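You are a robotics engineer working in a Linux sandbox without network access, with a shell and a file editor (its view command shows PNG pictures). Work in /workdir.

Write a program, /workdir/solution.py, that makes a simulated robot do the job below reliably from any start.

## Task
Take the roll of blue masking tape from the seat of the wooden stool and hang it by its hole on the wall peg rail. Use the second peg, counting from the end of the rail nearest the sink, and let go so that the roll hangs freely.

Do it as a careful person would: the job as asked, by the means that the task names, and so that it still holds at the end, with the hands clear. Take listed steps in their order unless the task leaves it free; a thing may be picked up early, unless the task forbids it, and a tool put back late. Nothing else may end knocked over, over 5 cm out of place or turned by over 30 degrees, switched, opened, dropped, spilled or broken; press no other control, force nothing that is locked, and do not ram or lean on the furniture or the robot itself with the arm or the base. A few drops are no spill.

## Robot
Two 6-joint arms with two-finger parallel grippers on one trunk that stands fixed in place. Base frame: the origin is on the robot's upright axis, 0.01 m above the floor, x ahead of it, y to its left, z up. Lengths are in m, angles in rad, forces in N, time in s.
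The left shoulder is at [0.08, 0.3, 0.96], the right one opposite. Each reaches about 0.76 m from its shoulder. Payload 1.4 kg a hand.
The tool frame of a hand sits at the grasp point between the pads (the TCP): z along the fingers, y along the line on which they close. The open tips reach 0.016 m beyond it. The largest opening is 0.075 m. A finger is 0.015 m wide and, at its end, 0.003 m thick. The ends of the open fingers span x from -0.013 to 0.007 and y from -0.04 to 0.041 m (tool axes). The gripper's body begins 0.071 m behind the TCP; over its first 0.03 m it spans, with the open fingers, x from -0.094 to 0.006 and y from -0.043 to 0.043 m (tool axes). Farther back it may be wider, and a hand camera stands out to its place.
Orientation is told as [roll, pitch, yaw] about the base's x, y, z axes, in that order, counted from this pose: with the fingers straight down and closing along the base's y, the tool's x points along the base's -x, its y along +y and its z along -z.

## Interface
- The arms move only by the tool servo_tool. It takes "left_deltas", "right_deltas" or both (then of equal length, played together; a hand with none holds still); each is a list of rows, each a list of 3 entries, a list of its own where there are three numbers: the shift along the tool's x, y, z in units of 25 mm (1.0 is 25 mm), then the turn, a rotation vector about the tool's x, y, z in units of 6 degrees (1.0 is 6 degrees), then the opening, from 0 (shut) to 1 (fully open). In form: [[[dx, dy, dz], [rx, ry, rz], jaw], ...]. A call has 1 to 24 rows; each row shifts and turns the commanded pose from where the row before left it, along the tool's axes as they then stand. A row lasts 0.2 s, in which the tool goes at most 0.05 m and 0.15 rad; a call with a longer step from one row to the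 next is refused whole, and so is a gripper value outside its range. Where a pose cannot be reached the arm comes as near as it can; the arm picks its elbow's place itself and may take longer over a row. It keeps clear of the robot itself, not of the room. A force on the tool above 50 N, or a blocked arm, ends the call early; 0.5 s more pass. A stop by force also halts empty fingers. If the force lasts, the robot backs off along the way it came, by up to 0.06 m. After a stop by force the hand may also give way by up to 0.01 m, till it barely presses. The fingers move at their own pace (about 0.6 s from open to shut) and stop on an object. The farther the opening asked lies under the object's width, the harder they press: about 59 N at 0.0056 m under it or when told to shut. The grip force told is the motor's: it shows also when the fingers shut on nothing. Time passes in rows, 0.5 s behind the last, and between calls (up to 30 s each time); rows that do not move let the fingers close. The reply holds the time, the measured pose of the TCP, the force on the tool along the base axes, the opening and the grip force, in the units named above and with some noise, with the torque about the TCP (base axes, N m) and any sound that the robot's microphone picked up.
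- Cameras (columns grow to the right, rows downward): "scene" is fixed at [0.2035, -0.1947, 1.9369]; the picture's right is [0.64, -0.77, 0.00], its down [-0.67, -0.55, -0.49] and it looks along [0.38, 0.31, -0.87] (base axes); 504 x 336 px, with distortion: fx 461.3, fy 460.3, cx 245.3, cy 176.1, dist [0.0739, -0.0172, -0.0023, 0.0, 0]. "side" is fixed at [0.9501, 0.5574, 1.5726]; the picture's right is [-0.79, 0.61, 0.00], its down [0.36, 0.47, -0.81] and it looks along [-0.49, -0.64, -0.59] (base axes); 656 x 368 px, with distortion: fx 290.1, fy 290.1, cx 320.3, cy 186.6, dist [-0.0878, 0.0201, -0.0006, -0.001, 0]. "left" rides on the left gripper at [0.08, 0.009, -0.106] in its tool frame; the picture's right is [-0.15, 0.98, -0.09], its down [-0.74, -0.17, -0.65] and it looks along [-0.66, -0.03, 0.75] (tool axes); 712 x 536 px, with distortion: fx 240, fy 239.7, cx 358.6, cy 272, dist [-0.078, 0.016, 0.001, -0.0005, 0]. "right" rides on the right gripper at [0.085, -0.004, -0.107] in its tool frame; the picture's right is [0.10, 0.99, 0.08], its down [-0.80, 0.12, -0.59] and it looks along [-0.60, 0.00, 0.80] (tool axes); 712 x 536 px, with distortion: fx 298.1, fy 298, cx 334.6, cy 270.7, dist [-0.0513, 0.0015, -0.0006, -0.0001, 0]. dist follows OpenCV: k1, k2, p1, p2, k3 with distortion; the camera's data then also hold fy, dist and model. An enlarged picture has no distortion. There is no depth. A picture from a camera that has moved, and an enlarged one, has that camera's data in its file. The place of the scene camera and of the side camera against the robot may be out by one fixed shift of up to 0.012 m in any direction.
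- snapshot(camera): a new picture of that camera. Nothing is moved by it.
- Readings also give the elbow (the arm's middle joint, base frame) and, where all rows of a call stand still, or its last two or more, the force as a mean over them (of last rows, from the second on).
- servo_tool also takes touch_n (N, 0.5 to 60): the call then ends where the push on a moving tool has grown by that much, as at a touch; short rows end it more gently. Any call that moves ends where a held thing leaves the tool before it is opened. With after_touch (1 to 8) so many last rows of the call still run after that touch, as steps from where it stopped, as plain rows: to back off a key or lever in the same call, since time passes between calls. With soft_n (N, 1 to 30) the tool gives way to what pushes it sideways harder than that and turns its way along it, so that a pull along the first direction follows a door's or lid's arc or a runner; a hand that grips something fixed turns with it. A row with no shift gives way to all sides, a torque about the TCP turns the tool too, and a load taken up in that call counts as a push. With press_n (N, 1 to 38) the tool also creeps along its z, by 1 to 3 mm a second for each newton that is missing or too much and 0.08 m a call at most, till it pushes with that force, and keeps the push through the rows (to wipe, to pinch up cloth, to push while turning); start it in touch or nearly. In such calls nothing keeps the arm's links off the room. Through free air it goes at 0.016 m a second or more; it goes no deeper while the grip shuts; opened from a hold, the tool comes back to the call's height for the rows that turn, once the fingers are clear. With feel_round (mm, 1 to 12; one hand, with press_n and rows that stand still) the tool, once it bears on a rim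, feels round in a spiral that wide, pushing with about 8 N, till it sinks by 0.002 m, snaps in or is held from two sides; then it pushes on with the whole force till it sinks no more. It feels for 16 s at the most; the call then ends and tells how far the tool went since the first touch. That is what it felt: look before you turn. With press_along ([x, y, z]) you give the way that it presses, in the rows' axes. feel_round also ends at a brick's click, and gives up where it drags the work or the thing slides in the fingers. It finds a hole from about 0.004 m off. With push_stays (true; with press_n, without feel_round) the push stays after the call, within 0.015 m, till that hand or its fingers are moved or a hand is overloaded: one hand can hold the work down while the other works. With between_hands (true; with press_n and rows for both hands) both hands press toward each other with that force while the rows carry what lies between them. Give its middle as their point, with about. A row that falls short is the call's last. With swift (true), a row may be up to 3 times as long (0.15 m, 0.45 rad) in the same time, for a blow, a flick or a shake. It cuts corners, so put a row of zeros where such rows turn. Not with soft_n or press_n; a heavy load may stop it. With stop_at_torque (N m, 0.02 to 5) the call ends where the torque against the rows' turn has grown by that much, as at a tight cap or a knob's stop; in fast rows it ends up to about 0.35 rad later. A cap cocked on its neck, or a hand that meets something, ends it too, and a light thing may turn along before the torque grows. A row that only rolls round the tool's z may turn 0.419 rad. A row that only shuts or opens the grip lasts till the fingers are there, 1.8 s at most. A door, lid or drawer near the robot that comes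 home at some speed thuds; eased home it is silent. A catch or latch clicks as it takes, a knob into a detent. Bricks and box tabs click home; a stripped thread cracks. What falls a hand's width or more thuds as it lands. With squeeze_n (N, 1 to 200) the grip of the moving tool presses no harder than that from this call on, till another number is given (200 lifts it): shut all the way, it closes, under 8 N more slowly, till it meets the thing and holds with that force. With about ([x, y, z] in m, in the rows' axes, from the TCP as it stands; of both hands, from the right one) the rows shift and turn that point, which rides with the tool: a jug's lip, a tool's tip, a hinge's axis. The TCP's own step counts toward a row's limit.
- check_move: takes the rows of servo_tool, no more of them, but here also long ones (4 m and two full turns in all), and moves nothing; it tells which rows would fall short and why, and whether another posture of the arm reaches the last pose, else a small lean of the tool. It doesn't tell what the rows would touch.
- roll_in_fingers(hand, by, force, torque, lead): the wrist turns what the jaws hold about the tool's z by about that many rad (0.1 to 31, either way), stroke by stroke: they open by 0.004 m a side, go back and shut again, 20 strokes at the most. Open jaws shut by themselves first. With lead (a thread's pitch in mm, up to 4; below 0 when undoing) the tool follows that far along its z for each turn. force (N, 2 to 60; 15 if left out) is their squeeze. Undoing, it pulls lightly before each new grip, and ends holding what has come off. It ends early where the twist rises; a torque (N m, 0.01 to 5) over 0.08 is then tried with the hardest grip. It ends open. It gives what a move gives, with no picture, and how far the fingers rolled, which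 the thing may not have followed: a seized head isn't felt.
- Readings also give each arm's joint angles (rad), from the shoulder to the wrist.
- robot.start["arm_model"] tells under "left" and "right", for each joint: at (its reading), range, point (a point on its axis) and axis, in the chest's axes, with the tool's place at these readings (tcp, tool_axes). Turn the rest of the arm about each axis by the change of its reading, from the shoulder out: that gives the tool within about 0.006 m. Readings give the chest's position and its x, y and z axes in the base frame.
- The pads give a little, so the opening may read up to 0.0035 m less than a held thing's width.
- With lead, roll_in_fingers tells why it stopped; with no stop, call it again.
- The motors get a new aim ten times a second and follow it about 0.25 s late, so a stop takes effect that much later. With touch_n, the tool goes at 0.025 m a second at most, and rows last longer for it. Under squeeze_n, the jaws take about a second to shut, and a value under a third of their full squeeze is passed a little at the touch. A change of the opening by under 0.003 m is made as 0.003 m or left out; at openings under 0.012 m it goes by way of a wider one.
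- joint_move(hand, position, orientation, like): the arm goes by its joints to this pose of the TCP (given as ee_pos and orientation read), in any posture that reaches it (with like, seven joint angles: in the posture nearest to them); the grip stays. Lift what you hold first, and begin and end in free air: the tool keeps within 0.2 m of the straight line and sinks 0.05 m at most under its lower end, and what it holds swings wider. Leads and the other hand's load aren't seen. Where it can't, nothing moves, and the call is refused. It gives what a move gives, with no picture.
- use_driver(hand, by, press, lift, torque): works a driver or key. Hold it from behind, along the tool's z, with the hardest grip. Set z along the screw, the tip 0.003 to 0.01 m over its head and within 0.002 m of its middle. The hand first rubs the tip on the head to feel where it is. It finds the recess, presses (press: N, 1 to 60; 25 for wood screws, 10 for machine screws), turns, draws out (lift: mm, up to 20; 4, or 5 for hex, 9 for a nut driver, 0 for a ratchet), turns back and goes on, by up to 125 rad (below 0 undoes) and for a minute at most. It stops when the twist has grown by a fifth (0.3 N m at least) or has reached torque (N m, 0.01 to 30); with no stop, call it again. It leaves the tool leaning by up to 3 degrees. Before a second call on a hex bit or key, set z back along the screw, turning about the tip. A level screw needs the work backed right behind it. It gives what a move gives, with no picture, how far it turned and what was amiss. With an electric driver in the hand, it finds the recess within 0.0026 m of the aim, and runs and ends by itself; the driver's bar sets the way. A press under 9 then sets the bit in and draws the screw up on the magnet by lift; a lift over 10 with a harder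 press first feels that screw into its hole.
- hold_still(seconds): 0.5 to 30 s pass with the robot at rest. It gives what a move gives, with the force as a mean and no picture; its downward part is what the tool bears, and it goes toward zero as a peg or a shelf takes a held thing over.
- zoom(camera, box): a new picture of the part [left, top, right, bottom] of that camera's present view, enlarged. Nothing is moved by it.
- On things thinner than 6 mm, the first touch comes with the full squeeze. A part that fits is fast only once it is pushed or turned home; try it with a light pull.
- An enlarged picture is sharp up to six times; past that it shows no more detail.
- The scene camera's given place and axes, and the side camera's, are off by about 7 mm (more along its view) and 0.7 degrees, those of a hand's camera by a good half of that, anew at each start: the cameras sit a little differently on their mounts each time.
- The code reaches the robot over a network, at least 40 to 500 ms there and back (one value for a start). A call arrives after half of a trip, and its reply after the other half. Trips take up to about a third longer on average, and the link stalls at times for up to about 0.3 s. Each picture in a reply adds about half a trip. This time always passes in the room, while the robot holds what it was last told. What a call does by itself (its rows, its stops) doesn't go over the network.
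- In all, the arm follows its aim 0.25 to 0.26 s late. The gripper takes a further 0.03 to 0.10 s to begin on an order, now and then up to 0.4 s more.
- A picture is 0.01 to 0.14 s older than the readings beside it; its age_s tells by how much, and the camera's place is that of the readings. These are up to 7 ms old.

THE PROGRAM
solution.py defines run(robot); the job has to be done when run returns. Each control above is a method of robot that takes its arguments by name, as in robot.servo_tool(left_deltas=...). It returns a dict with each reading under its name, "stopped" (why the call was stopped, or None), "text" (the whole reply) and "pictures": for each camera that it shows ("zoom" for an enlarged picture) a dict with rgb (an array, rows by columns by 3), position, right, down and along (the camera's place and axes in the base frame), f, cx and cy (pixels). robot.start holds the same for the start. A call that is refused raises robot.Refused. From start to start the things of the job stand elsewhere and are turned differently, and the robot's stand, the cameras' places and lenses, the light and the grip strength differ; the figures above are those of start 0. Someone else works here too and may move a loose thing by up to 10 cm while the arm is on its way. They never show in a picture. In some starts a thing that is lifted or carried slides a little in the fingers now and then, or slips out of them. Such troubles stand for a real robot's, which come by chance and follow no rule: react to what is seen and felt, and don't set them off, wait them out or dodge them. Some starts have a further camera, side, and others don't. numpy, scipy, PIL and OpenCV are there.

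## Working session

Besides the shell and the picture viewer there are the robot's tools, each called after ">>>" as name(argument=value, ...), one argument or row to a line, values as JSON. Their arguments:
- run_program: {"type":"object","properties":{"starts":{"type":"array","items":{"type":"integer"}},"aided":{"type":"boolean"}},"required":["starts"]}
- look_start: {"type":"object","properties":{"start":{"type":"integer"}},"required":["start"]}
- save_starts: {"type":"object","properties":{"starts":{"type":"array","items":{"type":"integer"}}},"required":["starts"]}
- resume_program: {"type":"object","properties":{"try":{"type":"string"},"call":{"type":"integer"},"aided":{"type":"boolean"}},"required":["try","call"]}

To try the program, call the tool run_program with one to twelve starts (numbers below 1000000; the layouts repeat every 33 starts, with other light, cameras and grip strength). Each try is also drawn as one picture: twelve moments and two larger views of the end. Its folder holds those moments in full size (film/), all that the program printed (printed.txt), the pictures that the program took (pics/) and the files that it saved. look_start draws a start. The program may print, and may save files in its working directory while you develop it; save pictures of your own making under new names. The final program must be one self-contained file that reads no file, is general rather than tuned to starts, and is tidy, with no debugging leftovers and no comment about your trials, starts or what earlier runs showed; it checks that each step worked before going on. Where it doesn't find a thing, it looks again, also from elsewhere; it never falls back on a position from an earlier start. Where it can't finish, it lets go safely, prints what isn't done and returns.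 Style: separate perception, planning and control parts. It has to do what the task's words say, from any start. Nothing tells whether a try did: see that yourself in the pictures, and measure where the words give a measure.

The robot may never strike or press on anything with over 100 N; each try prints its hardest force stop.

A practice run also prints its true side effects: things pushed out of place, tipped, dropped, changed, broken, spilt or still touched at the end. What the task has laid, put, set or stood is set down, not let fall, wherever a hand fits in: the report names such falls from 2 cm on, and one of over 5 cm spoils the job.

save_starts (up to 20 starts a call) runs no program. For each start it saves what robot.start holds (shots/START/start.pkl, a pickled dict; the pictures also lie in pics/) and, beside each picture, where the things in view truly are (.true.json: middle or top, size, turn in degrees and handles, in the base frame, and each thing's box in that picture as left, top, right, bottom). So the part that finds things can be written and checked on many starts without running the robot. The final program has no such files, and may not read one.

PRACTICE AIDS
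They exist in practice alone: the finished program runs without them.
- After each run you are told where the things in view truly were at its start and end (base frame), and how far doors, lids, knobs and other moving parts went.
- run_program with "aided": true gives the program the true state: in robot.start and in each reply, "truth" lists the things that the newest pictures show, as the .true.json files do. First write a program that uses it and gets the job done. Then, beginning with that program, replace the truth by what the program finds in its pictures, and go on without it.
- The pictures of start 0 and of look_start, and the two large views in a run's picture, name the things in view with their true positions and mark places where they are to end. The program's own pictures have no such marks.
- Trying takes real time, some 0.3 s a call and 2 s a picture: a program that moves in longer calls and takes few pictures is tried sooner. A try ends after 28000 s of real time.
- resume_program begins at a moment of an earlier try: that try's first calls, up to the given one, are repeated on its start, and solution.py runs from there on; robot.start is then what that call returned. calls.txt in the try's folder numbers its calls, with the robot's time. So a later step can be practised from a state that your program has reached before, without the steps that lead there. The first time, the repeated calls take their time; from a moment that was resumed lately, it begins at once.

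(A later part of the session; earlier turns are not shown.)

>>> run_program(
  starts=[2022,2023,2024,2025,2026,2027,2028,2029,2030,2031,2032],
)

```text
start 2022: the program ran to its end; ended at 113 s after 68 calls; force stops 0; side effects: none; picture: runs/035_start2022/film.png
truly, at the start (base frame, m): masking tape middle [0.527, 0.139, 0.717], turned 132.0 degrees; second peg rail hook top [0.581, -0.139, 1.257], turned -142.0 degrees
truly, at the end (base frame, m): masking tape middle [0.588, -0.151, 1.217], turned 48.0 degrees; second peg rail hook top [0.581, -0.139, 1.257], turned -142.0 degrees
A step failed: the roll slipped out of the fingers.
The roll hangs on the second peg.

start 2023: the program ran to its end; ended at 116 s after 57 calls; force stops 0; side effects: none; picture: runs/035_start2023/film.png
truly, at the start (base frame, m): masking tape middle [0.543, 0.076, 0.715], turned 112.0 degrees; second peg rail hook top [0.591, -0.123, 1.25], turned -137.0 degrees
truly, at the end (base frame, m): masking tape middle [0.6, -0.131, 1.21], turned 46.0 degrees; second peg rail hook top [0.591, -0.123, 1.25], turned -137.0 degrees
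A step failed: the roll slipped out of the fingers.
The roll hangs on the second peg.

start 2024: the program ran to its end; ended at 174 s after 81 calls; force stops 0; side effects: none; picture: runs/035_start2024/film.png
truly, at the start (base frame, m): masking tape middle [0.496, 0.109, 0.709], turned -42.0 degrees; second peg rail hook top [0.608, -0.023, 1.231], turned -135.0 degrees; bar stool middle [0.518, 0.162, 0.352], turned 133.0 degrees
truly, at the end (base frame, m): masking tape middle [0.622, -0.036, 1.191], turned -131.0 degrees; second peg rail hook top [0.608, -0.023, 1.231], turned -135.0 degrees
A step failed: the hand's camera does not show where the rail begins.
A step failed: the pegs had been miscounted.
The roll hangs on the second peg.

start 2025: the program ran to its end; ended at 172 s after 83 calls; force stops 0; side effects: none; picture: runs/035_start2025/film.png
truly, at the start (base frame, m): masking tape middle [0.502, 0.147, 0.803], turned -163.0 degrees; second peg rail hook top [0.624, -0.155, 1.396], turned -141.0 degrees; bar stool middle [0.552, 0.062, 0.398], turned 128.0 degrees
truly, at the end (base frame, m): masking tape middle [0.637, -0.173, 1.351], turned -142.0 degrees; second peg rail hook top [0.624, -0.155, 1.396], turned -141.0 degrees; bar stool middle [0.552, 0.062, 0.398], turned 128.0 degrees
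A step failed: the roll did not come down on the seat.
A step failed: the peg is out of reach with this grip.
The roll hangs on the second peg.

start 2026: the program ran to its end; ended at 102 s after 54 calls; force stops 0; side effects: none; picture: runs/035_start2026/film.png
truly, at the start (base frame, m): masking tape middle [0.457, 0.148, 0.728], turned -154.0 degrees; second peg rail hook top [0.631, -0.042, 1.27], turned -138.0 degrees; bar stool middle [0.529, 0.151, 0.359], turned 128.0 degrees
truly, at the end (base frame, m): masking tape middle [0.627, -0.038, 1.232], turned -144.0 degrees; second peg rail hook top [0.631, -0.042, 1.27], turned -138.0 degrees
A step failed: the roll is no longer where it was.
The roll hangs on the second peg.

start 2027: the program ran to its end; ended at 89 s after 44 calls; force stops 0; side effects: none; picture: runs/035_start2027/film.png
truly, at the start (base frame, m): masking tape middle [0.488, 0.131, 0.697], turned -105.0 degrees; second peg rail hook top [0.582, -0.079, 1.214], turned -134.0 degrees; cotton rag middle [0.707, 0.618, 0.843], its own corners [[0.7, 0.779, 0.843], [0.55, 0.618, 0.843], [0.712, 0.465, 0.843], [0.862, 0.626, 0.843]], 100% lying open
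truly, at the end (base frame, m): masking tape middle [0.583, -0.082, 1.176], turned -127.0 degrees; second peg rail hook top [0.582, -0.079, 1.214], turned -134.0 degrees
The roll hangs on the second peg.

start 2028: the program ran to its end; ended at 87 s after 45 calls; force stops 0; side effects: none; picture: runs/035_start2028/film.png
truly, at the start (base frame, m): masking tape middle [0.601, 0.174, 0.719], turned -59.0 degrees; second peg rail hook top [0.637, -0.074, 1.26], turned -136.0 degrees; bar stool middle [0.547, 0.125, 0.349], turned 140.0 degrees
truly, at the end (base frame, m): masking tape middle [0.628, -0.064, 1.223], turned 25.0 degrees; second peg rail hook top [0.637, -0.074, 1.26], turned -136.0 degrees
The roll hangs on the second peg.

start 2029: the program ran to its end; ended at 88 s after 48 calls; force stops 0; side effects: none; picture: runs/035_start2029/film.png
truly, at the start (base frame, m): masking tape middle [0.586, -0.091, 0.803], turned -22.0 degrees; second peg rail hook top [0.661, -0.341, 1.403], turned -136.0 degrees; bar stool middle [0.551, -0.133, 0.394], turned 134.0 degrees
truly, at the end (base frame, m): masking tape middle [0.653, -0.332, 1.361], turned 43.0 degrees; second peg rail hook top [0.661, -0.341, 1.403], turned -136.0 degrees
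The roll hangs on the second peg.

start 2030: the program ran to its end; ended at 109 s after 48 calls; force stops 0; side effects: none; picture: runs/035_start2030/film.png
truly, at the start (base frame, m): masking tape middle [0.597, 0.239, 0.772], turned -78.0 degrees; second peg rail hook top [0.668, -0.003, 1.356], turned -131.0 degrees; bar stool middle [0.577, 0.159, 0.374], turned 141.0 degrees
truly, at the end (base frame, m): masking tape middle [0.685, -0.017, 1.312], turned -132.0 degrees; second peg rail hook top [0.668, -0.003, 1.356], turned -131.0 degrees
The roll hangs on the second peg.

start 2031: the program ran to its end; ended at 115 s after 51 calls; force stops 0; side effects: none; picture: runs/035_start2031/film.png
truly, at the start (base frame, m): masking tape middle [0.578, 0.14, 0.708], turned 33.0 degrees; second peg rail hook top [0.633, -0.077, 1.237], turned -137.0 degrees
truly, at the end (base frame, m): masking tape middle [0.646, -0.092, 1.197], turned 41.0 degrees; second peg rail hook top [0.633, -0.077, 1.237], turned -137.0 degrees
The roll hangs on the second peg.

start 2032: the program ran to its end; ended at 107 s after 53 calls; force stops 0; side effects: none; picture: runs/035_start2032/film.png
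truly, at the start (base frame, m): masking tape middle [0.484, 0.095, 0.724], turned -41.0 degrees; second peg rail hook top [0.602, -0.041, 1.26], turned -128.0 degrees; bar stool middle [0.492, 0.131, 0.359], turned 145.0 degrees; storage jar middle [0.777, 0.525, 0.923], turned -112.0 degrees; storage jar lid middle [0.777, 0.525, 0.966], turned -112.0 degrees
truly, at the end (base frame, m): masking tape middle [0.618, -0.053, 1.219], turned 57.0 degrees; second peg rail hook top [0.602, -0.041, 1.26], turned -128.0 degrees
A step failed: the roll is no longer where it was.
The roll hangs on the second peg.
```

```bash
cd /workdir/dev && md5sum ../solution.py && mkdir -p old/v3 && cp p?_*.py old/v3/ && cd ../runs && for d in 034_start2019 029_start1029 035_start2024 035_start2025; do echo $d; ls $d/pics | grep png | tr '\n' ' ' | cut -c1-620; echo; head -42 $d/calls.txt | awk '{printf "%s:%s:%s ",$1,$2,substr($4,1,3)}'; echo; done; cat ../dev/sheet.py
```

```text
e6330a5193e7fd6ce1ef08921a6e6665  ../solution.py
034_start2019
000_left.png 000_right.png 000_scene.png 000_side.png 001_scene.png 002_scene.png 003_zoom.png 005_left.png 008_left.png 014_left.png 017_scene.png 018_zoom.png 020_left.png 023_left.png 029_left.png 032_scene.png 033_zoom.png 035_left.png 039_left.png 041_left.png 044_left.png 047_left.png 048_left.png 052_left.png 053_zoom.png 056_left.png 057_zoom.png 061_left.png 062_zoom.png 068_left.png 069_zoom.png 074_left.png 075_zoom.png 078_left.png 079_zoom.png 089_zoom.png 

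1:0.5:sna 2:5.3:sna 3:5.8:zoo 4:8.8:ser 5:8.9:sna 6:11.3:ser 7:11.5:sna 8:14.6:ser 9:15.6:ser 10:16.5:ser 11:17.3:ser 12:17.4:sna 13:19.6:ser 14:20.8:ser 15:21.0:sna 16:21.6:zoo 17:24.0:ser 18:24.1:sna 19:26.6:ser 20:26.8:sna 21:29.9:ser 22:30.8:ser 23:31.7:ser 24:32.5:ser 25:32.7:sna 26:34.9:ser 27:36.1:ser 28:36.2:sna 29:36.9:zoo 30:38.8:ser 31:39.0:sna 32:41.0:ser 33:42.1:ser 34:42.3:sna 35:45.3:ser 36:45.5:sna 37:47.7:ser 38:47.8:sna 39:49.9:ser 40:51.1:ser 41:51.3:sna 42:51.9:sna 
029_start1029
000_left.png 000_right.png 000_scene.png 000_side.png 001_scene.png 002_scene.png 003_zoom.png 005_left.png 009_left.png 011_left.png 015_scene.png 016_zoom.png 018_left.png 022_left.png 028_left.png 030_left.png 034_left.png 035_left.png 038_left.png 039_zoom.png 042_left.png 043_zoom.png 046_left.png 047_zoom.png 051_left.png 052_zoom.png 055_left.png 056_zoom.png 059_left.png 060_zoom.png 071_zoom.png 

1:0.4:sna 2:5.8:sna 3:6.2:zoo 4:9.8:ser 5:9.9:sna 6:11.9:ser 7:12.8:ser 8:12.9:sna 9:15.8:ser 10:15.9:sna 11:17.8:ser 12:18.9:ser 13:19.0:sna 14:19.4:zoo 15:21.4:ser 16:21.7:sna 17:23.4:ser 18:24.4:ser 19:24.5:sna 20:27.4:ser 21:28.3:ser 22:29.1:ser 23:29.9:ser 24:30.1:sna 25:32.1:ser 26:32.3:sna 27:34.1:ser 28:35.3:ser 29:35.4:sna 30:36.0:sna 31:41.6:ser 32:41.7:sna 33:42.3:zoo 34:49.8:ser 35:49.9:sna 36:50.5:zoo 37:56.6:ser 38:56.7:sna 39:57.2:zoo 40:65.1:ser 41:65.9:ser 42:66.1:sna 
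035_start2024
000_left.png 000_right.png 000_scene.png 000_side.png 001_scene.png 002_scene.png 003_zoom.png 006_left.png 008_left.png 010_left.png 017_left.png 019_left.png 023_left.png 024_left.png 027_left.png 028_zoom.png 029_left.png 032_left.png 033_zoom.png 034_left.png 037_left.png 038_zoom.png 039_left.png 042_left.png 043_zoom.png 044_left.png 047_left.png 048_zoom.png 049_left.png 052_left.png 053_zoom.png 054_left.png 057_left.png 058_zoom.png 059_left.png 062_left.png 063_zoom.png 064_left.png 067_left.png 068_zoom.png 071_left.png 072_zoom.png 077_left.png 078_zoom.png 082_left.png 083_zoom.png 086_left.png 087_z

1:0.6:sna 2:6.2:sna 3:6.8:zoo 4:12.5:ser 5:12.7:sna 6:14.8:ser 7:15.0:sna 8:17.4:ser 9:17.6:sna 10:20.6:ser 11:21.6:ser 12:22.6:ser 13:23.6:ser 14:23.8:sna 15:26.0:ser 16:26.2:sna 17:28.4:ser 18:29.5:ser 19:29.8:sna 20:30.5:sna 21:36.1:ser 22:36.3:sna 23:37.0:zoo 24:42.1:sna 25:45.2:ser 26:45.4:sna 27:46.1:zoo 28:51.2:sna 29:54.7:ser 30:54.9:sna 31:55.6:zoo 32:62.0:sna 33:65.8:ser 34:66.1:sna 35:66.9:zoo 36:72.8:sna 37:75.3:ser 38:75.5:sna 39:76.2:zoo 40:81.6:sna 41:83.7:ser 42:84.0:sna 
035_start2025
000_left.png 000_right.png 000_scene.png 000_side.png 001_scene.png 002_scene.png 003_zoom.png 006_left.png 009_left.png 012_left.png 014_left.png 018_left.png 025_left.png 029_left.png 030_zoom.png 044_scene.png 045_side.png 046_left.png 050_right.png 053_right.png 059_right.png 061_right.png 065_right.png 066_right.png 070_right.png 071_zoom.png 074_right.png 075_zoom.png 078_right.png 079_zoom.png 083_right.png 084_zoom.png 088_right.png 089_zoom.png 092_right.png 093_zoom.png 103_zoom.png 

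1:0.6:sna 2:3.8:sna 3:4.5:zoo 4:12.3:ser 5:12.5:sna 6:15.3:ser 7:16.2:ser 8:16.4:sna 9:19.4:ser 10:19.6:sna 11:21.8:ser 12:22.0:sna 13:24.0:ser 14:25.1:ser 15:25.3:sna 16:27.3:ser 17:29.8:ser 18:31.1:ser 19:32.3:ser 20:33.2:ser 21:33.4:sna 22:40.0:ser 23:43.3:ser 24:43.5:sna 25:44.1:zoo 26:56.2:ser 27:58.7:ser 28:60.4:ser 29:62.0:ser 30:63.1:ser 31:64.5:ser 32:65.8:ser 33:67.3:ser 34:68.2:ser 35:69.9:ser 36:70.1:sna 37:70.7:sna 38:71.3:sna 39:77.8:ser 40:82.5:ser 41:82.8:sna 42:85.5:ser 
import pickle, numpy as np, cv2, sys
def sheet(ims, cols, w=None):
    if w: ims=[cv2.resize(i,(w,int(i.shape[0]*w/i.shape[1])),interpolation=cv2.INTER_AREA if w<i.shape[1] else cv2.INTER_CUBIC) for i in ims]
    H=max(i.shape[0] for i in ims); W=max(i.shape[1] for i in ims)
    rows=(len(ims)+cols-1)//cols
    o=np.zeros((rows*H,cols*W,3),np.uint8)
    for k,i in enumerate(ims):
        o[k//cols*H:k//cols*H+i.shape[0],k%cols*W:k%cols*W+i.shape[1]]=i
    return o
if __name__=='__main__':
  for cam in ['scene','side','left','right']:
    ims=[]
    for s in range(33):
        d=pickle.load(open(f'shots/{s}/start.pkl','rb'))
        if cam not in d['pictures']: continue
        p=d['pictures'][cam]
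        im=np.ascontiguousarray(np.array(p['rgb'])[:,:,::-1]); cv2.putText(im,str(s),(5,25),0,0.9,(0,255,255),2)
        ims.append(im)
        if cam=='scene': print(s,p['position'],p['along'],p['f'],im.shape,d['left_ee_pos'],d['right_ee_pos'])
    for k in range(3):
        cv2.imwrite(f'dev/{cam}{k}.png',sheet(ims[k*12:k*12+12],4,500))
```

View /workdir/runs/034_start2019/film.png

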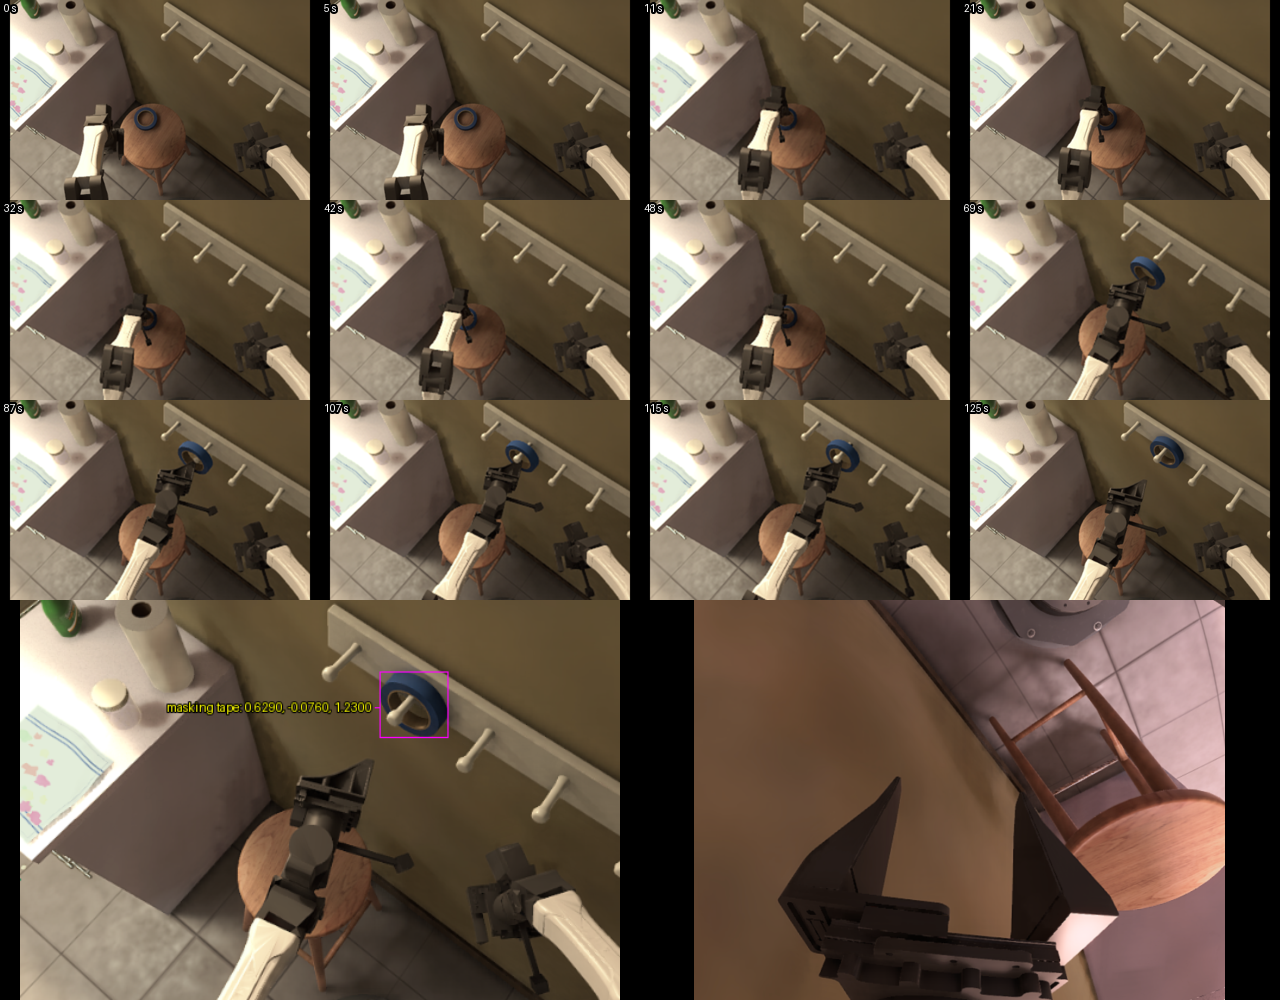

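```bash
cd /workdir && md5sum solution.py && wc -l solution.py && ls && ls dev && cat dev/v_final.py && ls -d */ | head -50
```

```text
e6330a5193e7fd6ce1ef08921a6e6665  solution.py
1544 solution.py
dev
pics
runs
shots
solution.py
start0
a.png
ba.py
ba2.py
build.sh
common.py
core.py
dbg.py
ed.py
ends_027.png
exp1.py
exp2.py
exp3.py
f0.txt
f12.txt
fail1011.png
feas.py
geo.py
inj1.py
inj2.py
inj3.py
inj4.py
kin.py
left0.png
left1.png
left2.png
old
p0_geo.py
p1_perc.py
p3_plan.py
p4_ctl.py
p5_job.py
rec.py
right0.png
right1.png
right2.png
s2.sh
scene0.png
scene1.png
scene2.png
sheet.py
side0.png
side1.png
side2.png
summ.sh
t_far.py
t_inj.py
t_mount.py
t_plan.py
t_rail.py
t_roll.py
t_see.py
v_aim.py
v_end.py
v_final.py
v_rail.py
v_reg.py
v_rel.py
v_run.py
v_see.py
v_slide.py
v_tr.py
x_board.py
x_fail.py
x_fing.py
x_l25.py
x_margin.py
x_moved.py
x_reach.py
import sys,glob,cv2,numpy as np
ims=[]
for d in sorted(glob.glob(f'/workdir/runs/{sys.argv[1]}_start*')):
    im=cv2.imread(d+'/film.png'); im=im[im.shape[0]-400:]
    im=cv2.resize(im,(896,280),interpolation=cv2.INTER_AREA); cv2.putText(im,d.split('start')[-1],(5,25),0,0.8,(0,255,255),2); ims.append(im)
if len(ims)%2: ims.append(0*ims[0])
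cv2.imwrite(f'/workdir/dev/ends_{sys.argv[1]}.png',np.vstack([np.hstack(ims[k:k+2]) for k in range(0,len(ims),2)]))
dev/
pics/
runs/
shots/
start0/
```

```bash
cd /workdir && cat solution.py | sed -n 1,520p
```

```text
"""Hang the roll of blue masking tape from the stool on the second peg of the wall rail.

The fixed cameras give the rail and the roll roughly. One hand pinches the roll's wall, with one
finger in the hole, and its own camera guides it both onto the roll and over the peg.
"""
from dataclasses import dataclass, replace
from typing import Callable
import copy
import itertools

import cv2
import numpy as np
from scipy import ndimage
from scipy.spatial.distance import cdist
from scipy.spatial.transform import Rotation

X, Y, Z = np.eye(3)
CHANCE = np.random.default_rng(0)

# Shapes at scale 1; the scale of the workplace is measured in the pictures.
# Rail axes: x along the rail away from the sink, which is built in to the left of someone who
# faces the rail; y into the wall; z up. The origin is where the first peg leaves the board.
PEG_COUNT = 6
TARGET_PEG = 1
PEG_PITCH = 0.1264
PEG_HEIGHT = 1.305
PEG_AXIS = np.array([0.0, -np.cos(0.12), np.sin(0.12)])
SHAFT_RADIUS = 0.007
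SHAFT_LENGTH = 0.058  # from there on it widens into the knob
KNOB_AT = 0.074
KNOB_RADIUS = 0.0118
BOARD_DEPTH = 0.0175
BOARD_BOTTOM, BOARD_TOP = -0.05, 0.04
BOARD_OVERHANG = 0.061
SEAT_RADIUS = 0.163
SEAT_HEIGHT = 0.743
ROLL_RADIUS = 0.0561
SCALE_RANGE = (0.86, 1.14)

# The roll's other measures, as shares of its outer radius.
CORE_SHARE = 0.72
HOLE_SHARE = 0.68
HALF_WIDTH_SHARE = 0.223

# The end of the finger on the +y side, in tool axes with the jaws shut: its slanting edge, its
# tip and its straight edge.
FINGER = np.array([[-0.0322, -0.0003, -0.025], [-0.0054, -0.0003, 0.013], [-0.001, 0.0, 0.016],
                   [0.004, 0.0, 0.016], [0.0075, 0.0015, 0.013], [0.0085, 0.0094, -0.025]])


class Trouble(Exception):
    """A step did not work."""


class PoorGrip(Trouble):
    """The roll has to be set down and taken anew."""


# ----------------------------------------------------------------------------------------------
# Geometry
# ----------------------------------------------------------------------------------------------

def norm(v):
    return np.linalg.norm(v, axis=-1)


def unit(v):
    return v / np.maximum(norm(v), 1e-12)[..., None]


def circle(count):
    angles = np.arange(count) * 2 * np.pi / count
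    return np.c_[np.cos(angles), np.sin(angles), np.zeros(count)]


def turn(vector):
    """Rotation matrices of rotation vectors."""
    vector = np.array(vector, float)
    return Rotation.from_rotvec(vector.reshape(-1, 3)).as_matrix().reshape(vector.shape + (3,))


def turn_vector(matrix):
    return Rotation.from_matrix(matrix).as_rotvec()


def turn_between(a, b):
    """The least turn that takes direction a to direction b."""
    normal = np.cross(a, b)
    axis = unit(normal) if norm(normal) > 1e-9 else unit(np.cross(a, [1, 2, 3]))
    return turn(np.arctan2(norm(normal), a @ b) * axis)


@dataclass(frozen=True)
class Pose:
    """A frame, or a stack of frames: origin and axes (as columns) in the parent frame."""
    pos: np.ndarray
    axes: np.ndarray

    def __matmul__(self, other):
        return Pose(self.point(other.pos), self.axes @ other.axes)

    def __getitem__(self, index):
        return Pose(self.pos[index], self.axes[index])

    def point(self, local):
        return self.pos + (self.axes @ np.asarray(local)[..., None])[..., 0]

    def local(self, point):
        return (point - self.pos) @ self.axes

    def inverse(self):
        return Pose(-self.pos @ self.axes, self.axes.T)

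    def shifted(self, shift):
        return Pose(self.pos + shift, self.axes)

    def nudged(self, step):
        """Shifted by step[:3] and turned about its own origin by step[3:], in parent axes."""
        return Pose(self.pos + step[:3], turn(step[3:]) @ self.axes)

    def step_to(self, other):
        return np.r_[other.pos - self.pos, turn_vector(other.axes @ self.axes.T)]


# ----------------------------------------------------------------------------------------------
# Perception
# ----------------------------------------------------------------------------------------------

class Picture:
    """A camera picture with the geometry of its camera."""

    def __init__(self, data):
        self.rgb = np.asarray(data["rgb"], np.float32)
        self.size = np.array(self.rgb.shape[1::-1])
        axes = np.array([data["right"], data["down"], data["along"]], float).T
        self.pose = Pose(np.array(data["position"], float), turn(turn_vector(axes)))
        self.focal = np.array([data["f"], data.get("fy", data["f"])], float)
        self.middle = np.array([data["cx"], data["cy"]], float)
        self.dist = np.array(data.get("dist", np.zeros(5)), float)
        self.sight_range = np.full(self.rgb.shape[:2], 99, np.float32)
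        self._smooth(0.8)

    def _smooth(self, blur):
        self.log_colour = np.log(cv2.GaussianBlur(self.rgb, (0, 0), blur) + 12)
        self.blueness = self.log_colour @ np.float32([-0.85, -0.15, 1.0])
        slopes = np.dstack([cv2.Sobel(self.log_colour, cv2.CV_32F, 1, 0),
                            cv2.Sobel(self.log_colour, cv2.CV_32F, 0, 1)])
        grain = max(np.percentile(norm(slopes), 35), 0.02)
        self.slopes = slopes / grain

    def blurred(self, blur):
        other = copy.copy(self)
        other._smooth(blur)
        return other

    def hide(self, solids):
        """Disregard what lies behind these convex solids, each given by its corners."""
        def distance(corners):
            return float(norm(corners - self.pose.pos).min())

        for corners in sorted(solids, key=distance, reverse=True):
            hull = cv2.convexHull(np.int32(np.clip(self.project(corners), -3000, 3000)))
            cv2.fillConvexPoly(self.sight_range, hull, distance(corners))

    def taken_from(self, pose):
        other = copy.copy(self)
        other.pose = pose
        return other

    def project(self, points):
        """Pixels of points; those behind or far beside the camera land outside the picture."""
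        seen = self.pose.local(points)
        x, y = np.moveaxis(seen[..., :2] / np.maximum(seen[..., 2:], 1e-3), -1, 0)
        k1, k2, p1, p2, k3 = self.dist
        r = np.minimum(x * x + y * y, 5.0)
        gain = 1 + r * (k1 + r * (k2 + r * k3)) + 2 * np.clip(p1 * y + p2 * x, -0.1, 0.1)
        return np.stack([x * gain + p2 * r, y * gain + p1 * r], -1) * self.focal + self.middle

    def rays(self, pixels):
        flat = (np.reshape(pixels, (-1, 1, 2)) - self.middle) / self.focal
        flat = cv2.undistortPoints(flat, np.eye(3), self.dist)[:, 0]
        return unit(np.c_[flat, np.ones(len(flat))] @ self.pose.axes.T)

    def holds(self, pixels):
        return np.all((pixels >= 3) & (pixels <= self.size - 4), axis=-1)

    def shows(self, points, pixels):
        """Whether points, which lie at these pixels, are in the picture and not hidden."""
        column, row = np.moveaxis(np.clip(pixels, 0, self.size - 1).astype(int), -1, 0)
        return self.holds(pixels) & (norm(points - self.pose.pos) < self.sight_range[row, column])

    def trace(self, points, tangents):
        """Pixels of an outline, and its unit normals there (to the left of the tangents)."""
        pixels = self.project(points)
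        along = unit(self.project(points + 1e-4 * tangents) - pixels)
        return pixels, np.stack([along[..., 1], -along[..., 0]], -1)

    def contrast(self, pixels, directions):
        """Strength of the change of colour along the given directions."""
        both = sample(self.slopes, pixels)
        return norm(both[..., :3] * directions[..., :1] + both[..., 3:] * directions[..., 1:])

    def edge_match(self, pixels, normals):
        """Near 1 on a clear edge with that normal, 0 on average anywhere else."""
        across = self.contrast(pixels, normals) ** 2
        along = self.contrast(pixels, normals[..., ::-1] * [1, -1]) ** 2
        return self.holds(pixels) * (across - along) / (across + along + 4.0)

    def blue_drop(self, pixels, normals):
        """How much less blue the picture gets along the normals."""
        return -rise(self.blueness, pixels, normals)

    def brightening(self, pixels, normals):
        """How much brighter the picture gets along the normals."""
        return rise(self.log_colour, pixels, normals).mean(axis=-1)


def sample(image, pixels):
    """Values of an image between its pixels."""
    where = [pixels[..., 1], pixels[..., 0]]
    if image.ndim == 2:
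        return ndimage.map_coordinates(image, where, order=1, mode="nearest")
    return np.stack([sample(image[..., k], pixels) for k in range(image.shape[2])], -1)


def rise(image, pixels, normals):
    return sample(image, pixels + 1.5 * normals) - sample(image, pixels - 1.5 * normals)


def nearest_edges(strength, pixels, normals, reach):
    """Pixels of the strongest edge within reach along each normal, and its strength."""
    offsets = np.linspace(-reach, reach, 2 * int(3 * reach) + 1)
    probes = pixels[:, None] + offsets[:, None] * normals[:, None]
    values = strength(probes, np.broadcast_to(normals[:, None], probes.shape))
    peaks = np.zeros_like(values)
    inner = values[:, 1:-1]
    peaks[:, 1:-1] = inner * ((inner >= values[:, :-2]) & (inner >= values[:, 2:]))
    best = np.argmax(peaks * np.exp(-(offsets / reach) ** 2), axis=1)
    rows = np.arange(len(pixels))
    return probes[rows, best], peaks[rows, best]


def fit_outline(draw, strength, least, start, spread, reaches):
    """Parameters that lay an outline on a picture's edges.

    draw(parameters) gives the outline's pixels, normals and visibility. Edges weaker than
    least are ignored, and spread tells how far from zero each parameter is expected to lie.
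    """
    best = np.array(start, float)
    for reach in reaches:
        pixels, normals, visible = draw(best)
        edges, values = nearest_edges(strength, pixels, normals, reach)
        use = visible & (values > least)
        gaps = np.sum((edges - pixels) * normals, -1)[use]
        effect = np.stack([np.sum((draw(best + step)[0] - pixels) * normals, -1)[use] / 1e-3
                           for step in 1e-3 * np.diag(spread)], -1)
        change = np.zeros(len(best))
        for _ in range(6):
            weights = 1 / (1 + ((gaps - effect @ change) / (0.25 * reach)) ** 2)
            change = np.linalg.solve(effect.T * weights @ effect + 4 * np.eye(len(best)),
                                     effect.T * weights @ gaps - 4 * best / spread)
        best = best + change * spread
    return best


@dataclass(frozen=True)
class Rail:
    """The peg rail: its frame (see the rail axes above) and its scale."""
    pose: Pose
    scale: float

    def point(self, local):
        return self.pose.point(self.scale * np.asarray(local))

    def on_peg(self, peg, distance):
        return self.point(peg * PEG_PITCH * X + distance * PEG_AXIS)

    def bears(self, roll):
        """Whether the top of the roll's hole lies on the target peg's shaft, behind the knob."""
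        root, along = self.on_peg(TARGET_PEG, 0.0), self.pose.axes @ PEG_AXIS
        distance = (roll.centre - root) @ roll.axis / (along @ roll.axis)
        to_peg = root + distance * along - roll.centre
        gap = HOLE_SHARE * roll.radius - SHAFT_RADIUS * self.scale - to_peg[2]
        return (distance + roll.half_width < SHAFT_LENGTH * self.scale
                and gap < 0.006 and norm(to_peg) < 0.8 * roll.radius)

    def renumbered(self, first):
        """The same line of pegs, beginning at the place that is now numbered first."""
        return replace(self, pose=Pose(self.on_peg(first, 0.0), self.pose.axes))

    def _draw(self, picture, points, tangents, visible):
        points = self.point(points)
        pixels, normals = picture.trace(points, tangents @ self.pose.axes.T)
        return pixels, normals, visible & picture.shows(points, pixels)

    def draw_pegs(self, picture, pegs):
        """Pixels, normals and visibility of the pegs' outlines, a row for each peg."""
        eye = self.pose.local(picture.pose.pos) / self.scale
        roots = np.array(pegs)[:, None, None] * PEG_PITCH * X
        knobs = roots + KNOB_AT * PEG_AXIS
        sight = unit(knobs - eye)
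        across = unit(np.cross(sight, PEG_AXIS))
        outward = np.cross(across, sight)
        angles = np.linspace(-2.1, 2.1, 12)[:, None]
        stations = np.tile(np.linspace(0.008, 0.05, 6), 2)[:, None]
        sides = np.repeat([-1, 1], 6)[:, None]
        knob = knobs + KNOB_RADIUS * (np.cos(angles) * outward + np.sin(angles) * across)
        shaft = roots + stations * PEG_AXIS + sides * SHAFT_RADIUS * across
        tangents = [np.cos(angles) * across - np.sin(angles) * outward,
                    np.broadcast_to(PEG_AXIS, shaft.shape)]
        clear_of_knob = norm(np.cross(shaft - knobs, sight)) > 1.1 * KNOB_RADIUS
        return self._draw(picture, np.hstack([knob, shaft]), np.hstack(tangents),
                          np.hstack([np.ones_like(clear_of_knob), clear_of_knob]))

    def draw_board(self, picture, pegs):
        """The same for the upper and lower outline of the board around each peg."""
        eye = self.pose.local(picture.pose.pos) / self.scale
        heights = np.repeat([BOARD_BOTTOM, BOARD_TOP], 6)[:, None]
        along = np.array(pegs)[:, None, None] + np.tile(np.linspace(-0.4, 0.4, 6), 2)[:, None]
        points = along * PEG_PITCH * X + heights * Z + (eye[2] / heights > 1) * BOARD_DEPTH * Y
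        return self._draw(picture, points, np.broadcast_to(X, points.shape), True)

    def draw(self, picture, pegs=range(PEG_COUNT)):
        """Pegs and board as one outline."""
        parts = zip(self.draw_pegs(picture, pegs), self.draw_board(picture, pegs))
        return [np.concatenate(np.hstack(part)) for part in parts]

    def match(self, picture):
        """From 0 to 1, how well the rail's part that is in view lies on the picture's edges."""
        pixels, normals, visible = self.draw(picture)
        return picture.edge_match(pixels, normals)[visible].sum() / max(visible.sum(), 16)

    def evidence(self, picture, pegs):
        """For each place, how much the picture speaks for (+) or against (-) a peg there."""
        pixels, normals, visible = self.draw(picture, pegs)
        votes = visible * (picture.edge_match(pixels, normals) - 0.25)
        return votes.reshape(len(pegs), -1).mean(axis=1)

    def end_evidence(self, picture):
        """The same for the board's ending just before the first peg."""
        points = np.linspace(BOARD_BOTTOM, BOARD_TOP, 14)[1:-1, None] * Z - BOARD_OVERHANG * X
        pixels, normals, visible = self._draw(picture, points, Z, True)
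        return 0.5 * np.mean(visible * (picture.edge_match(pixels, normals) - 0.25))


def bright_spots(picture, count=160):
    """Pixels of the clearest bright spots of about a knob's size."""
    size = KNOB_RADIUS * picture.focal[0] / max(1.2 * (picture.pose.pos[2] - PEG_HEIGHT), 0.7)
    smooth = cv2.GaussianBlur(picture.log_colour.mean(axis=2), (0, 0), 0.6 * size)
    xx, xy, yy = (cv2.Sobel(smooth, cv2.CV_32F, 2 - k, k) for k in range(3))
    bulge = -(xx + yy) / 2 - 0.8 * np.hypot((xx - yy) / 2, xy)
    rows, columns = np.nonzero(bulge == ndimage.maximum_filter(bulge, int(2 * size) + 1))
    best = np.argsort(-bulge[rows, columns])[:count]
    return np.c_[columns[best], rows[best]].astype(float)


def rails_through_spots(picture):
    """Every rail that has two bright spots as neighbouring knobs and faces the robot."""
    eye = picture.pose.pos
    rays = picture.rays(bright_spots(picture))
    rays = rays[rays[:, 2] < -0.1]
    knob = KNOB_AT * PEG_AXIS
    for a, b in itertools.permutations(rays / -rays[:, 2:], 2):
        drop = PEG_PITCH / np.hypot(*(b - a)[:2])
        scale = eye[2] / (PEG_HEIGHT + knob[2] + drop)
        if SCALE_RANGE[0] < scale < SCALE_RANGE[1]:
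            axes = turn(np.arctan2(b[1] - a[1], b[0] - a[0]) * Z)
            pose = Pose(eye + scale * (drop * a - axes @ knob), axes)
            if pose.local(np.zeros(3))[1] < -0.2:
                yield Rail(pose, scale)


def best_shift(picture, outline, reach, step=1.0):
    """The shift in pixels that lays an outline best on the picture's edges."""
    pixels, normals, visible = outline
    offsets = np.arange(-int(reach / step), int(reach / step) + 1) * step
    shifts = np.stack(np.meshgrid(offsets, offsets), -1).reshape(-1, 2)
    match = picture.edge_match(pixels[visible] + shifts[:, None], normals[visible])
    return shifts[np.argmax(match.sum(axis=1) - norm(shifts) / reach)]


def fit_rail(picture, guess, pegs):
    """The level rail near the guess that fits a fixed camera's picture best."""
    eye = picture.pose.pos
    origin = picture.project(guess.pose.pos) + best_shift(picture, guess.draw(picture, pegs), 6)

    def varied(p):
        scale = guess.scale + p[3]
        sight = picture.rays(origin + p[:2])[0]
        root = eye + sight * (PEG_HEIGHT * scale - eye[2]) / min(sight[2], -0.05)
        return Rail(Pose(root, turn(p[2] * Z) @ guess.pose.axes), scale)

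    return varied(fit_outline(lambda p: varied(p).draw(picture, pegs), picture.contrast, 2.0,
                              np.zeros(4), np.array([10, 10, 0.1, 0.05]), (4, 3, 2)))


def find_peg_line(picture):
    """The row of pegs in a fixed camera's picture, numbered from any of them, or None."""
    near, places = range(-1, 3), range(1 - PEG_COUNT, PEG_COUNT)
    guesses = sorted(rails_through_spots(picture),
                     key=lambda rail: -np.maximum(rail.evidence(picture, near), -0.15).sum())
    best, most = None, 0.7
    for rail in guesses[:10]:
        for pegs in range(2), near, places:
            rail = fit_rail(picture, rail, pegs)
        support = np.maximum(rail.evidence(picture, places), 0).sum()
        if support > most and SCALE_RANGE[0] < rail.scale < SCALE_RANGE[1]:
            best, most = rail, support
    return best


def count_pegs(rail, pictures):
    """The rail numbered from its sink end, and by how much that count beats any other."""
    places = range(-PEG_COUNT, 2 * PEG_COUNT)
    pegs = sum(rail.evidence(picture, places) for picture in pictures)
    totals = np.convolve(pegs, np.ones(PEG_COUNT), "valid")
    totals += [sum(rail.renumbered(first).end_evidence(picture) for picture in pictures)
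               for first in places[:len(totals)]]
    second, best = np.argsort(totals + 1e-3 * np.arange(len(totals)))[-2:]
    return rail.renumbered(places[best]), totals[best] - totals[second]


@dataclass(frozen=True)
class Roll:
    """The roll of tape: its middle, the direction of its hole and its outer radius."""
    centre: np.ndarray
    axis: np.ndarray
    radius: float

    @property
    def half_width(self):
        return HALF_WIDTH_SHARE * self.radius

    def ring(self, share, count):
        """Points round the roll's middle, at that share of its radius."""
        return self.centre + share * self.radius * circle(count) @ turn_between(Z, self.axis).T

    def carried_by(self, pose):
        return Roll(pose.point(self.centre), pose.axes @ self.axis, self.radius)

    def lying_at(self, spot):
        """This roll at the same height, over or under another point."""
        return replace(self, centre=np.r_[spot[:2], self.centre[2]])

    def distance_to(self, other):
        return norm(other.centre - self.centre)

    def draw(self, picture):
        """Pixels, outward normals and visibility of the outline of the blue part.

        It consists of the far rim, the near rim, the core and the two straight sides.
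        """
        to_eye = picture.pose.pos - self.centre
        face = self.axis * np.copysign(1, to_eye @ self.axis)
        aside = to_eye - (to_eye @ face) * face
        near, across = unit(aside), np.cross(face, unit(aside))
        flank = np.arccos(self.radius / max(norm(aside), self.radius))
        shows_face, shows_side = unit(to_eye) @ face > 0.2, flank > 0.5
        sides = np.repeat([-1, 1], 8)
        parts = [(np.linspace(-flank, flank, 22)[1:-1], 1, -1, -1, 0, shows_side),
                 (np.linspace(flank, 2 * np.pi - flank, 42)[1:-1], 1, 1, -1, 0, True),
                 (np.linspace(0, 2 * np.pi, 49)[1:], CORE_SHARE, 1, 1, 0, shows_face),
                 (sides * flank, 1, np.tile(np.linspace(-0.7, 0.7, 8), 2), 0, -sides, shows_side)]
        angle, share, level, round_rim, along_axis, visible = np.hstack(
            [np.broadcast_arrays(*part) for part in parts])[..., None]
        radial = np.cos(angle) * near + np.sin(angle) * across
        points = self.centre + share * self.radius * radial + level * self.half_width * face
        tangents = round_rim * np.cross(face, radial) + along_axis * face
        pixels, normals = picture.trace(points, tangents)
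        return pixels, normals, picture.holds(pixels) & (visible[:, 0] > 0)

    def match(self, picture):
        """The share of the outline at which the picture shows the edge of something blue."""
        pixels, normals, visible = self.draw(picture)
        edged = visible & (picture.blue_drop(pixels, normals) > 0.15)
        return edged.sum() / max(visible.sum(), 80)


def fit_roll(picture, guess, wobble):
    """The roll near the guess that fits the picture best; its axis may turn by about wobble."""
    def varied(p):
        return Roll(guess.centre + p[:3], turn(p[3:]) @ guess.axis, guess.radius)

    size = min(guess.radius * picture.focal[0] / norm(guess.centre - picture.pose.pos), 150)
    reaches = np.maximum(size * np.array([0.2, 0.14, 0.1, 0.06, 0.04, 0.02]), 2)
    return varied(fit_outline(lambda p: varied(p).draw(picture), picture.blue_drop, 0.12,
                              np.zeros(6), np.repeat([0.5 * guess.radius, wobble], 3), reaches))


def blue_patches(picture):
    """Outlines of the largest blue patches, at several degrees of blue."""
    blueness = cv2.GaussianBlur(picture.blueness, (0, 0), 1.0)
    plain, bluest = np.median(blueness), np.sort(blueness, axis=None)[-40]
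    for share in 0.75, 0.55, 0.35:
        mask = np.uint8(blueness > plain + share * (bluest - plain))
        outlines, _ = cv2.findContours(mask, cv2.RETR_EXTERNAL, cv2.CHAIN_APPROX_NONE)
        for outline in sorted(outlines, key=cv2.contourArea)[-4:]:
            if cv2.contourArea(outline) > 20:
                yield outline[:, 0].astype(float)


def roll_guesses(picture, like):
    """Middles at which a roll with the radius and axis of the given one may lie."""
    eye = picture.pose.pos
    yield like.centre
    for patch, normal in itertools.product(blue_patches(picture),
                                           (like.axis, unit(like.centre - eye))):
        plane = Pose(like.centre, turn_between(Z, normal))
        rays = picture.rays(patch)
        depths = (like.centre - eye) @ normal / (rays @ normal)
        if depths.min() > 0:
            flat = plane.local(eye + depths[:, None] * rays)[:, :2] / like.radius
            middle, size = cv2.minEnclosingCircle(np.float32(flat))
            if 0.4 < size < 1.8:
                sight = plane.point(like.radius * np.r_[middle, 0]) - eye
                yield from (eye + sight, eye + sight / size)


def find_roll(picture, like, wobble, plausible):
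    """The best fit of a roll that has the radius and about the axis of the given one, or None."""
```

```bash
cd /workdir && md5sum solution.py && cd dev && for r in 033 034 035; do OMP_NUM_THREADS=1 python3 v_final.py $r; done; ls -la ends_*; cat s2.sh; cat build.sh
```

```text
e6330a5193e7fd6ce1ef08921a6e6665  solution.py
-rw-r--r-- 1 agent agent 2815108 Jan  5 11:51 ends_027.png
-rw-r--r-- 1 agent agent 2803214 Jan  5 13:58 ends_033.png
-rw-r--r-- 1 agent agent 2754260 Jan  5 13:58 ends_034.png
-rw-r--r-- 1 agent agent 2826379 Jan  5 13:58 ends_035.png
#!/bin/bash
for d in $(ls -dv /workdir/runs/$1_start*); do echo "$(basename $d | sed s/.*start//) $(grep PLAN $d/log.txt | tail -1 | awk '{print $4,$6,$8,$10}') | $(grep see_rail $d/log.txt | sed -E 's/.*see_rail (.).*RELERR ?(\[[^]]*\])?.*/\1\2/; s/ +/ /g; s/\[ /[/' | head -9| tr '\n' ' ') | $(grep "locate sup" $d/log.txt | head -9 | awk '{printf "%s ",$5}')| far $(grep -c by_roll $d/log.txt) | $(grep 'count margin' $d/log.txt | head -5| awk '{printf "%s ",$5}')"; grep -E "TROUBLE|STOP|TEXT|advance False|spot \[" $d/log.txt | grep -v "no longer" | cut -c1-130 | sed 's/^/     /'; done
#!/bin/bash
cd /workdir/dev; cat $(ls p[0-9]_*.py) > core.py
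if [ "$1" = dbg ]; then cat core.py dbg.py > ../solution.py; elif [ "$1" = final ]; then cp core.py ../solution.py; elif [ -n "$1" ]; then cat core.py $@ > ../solution.py; fi
```

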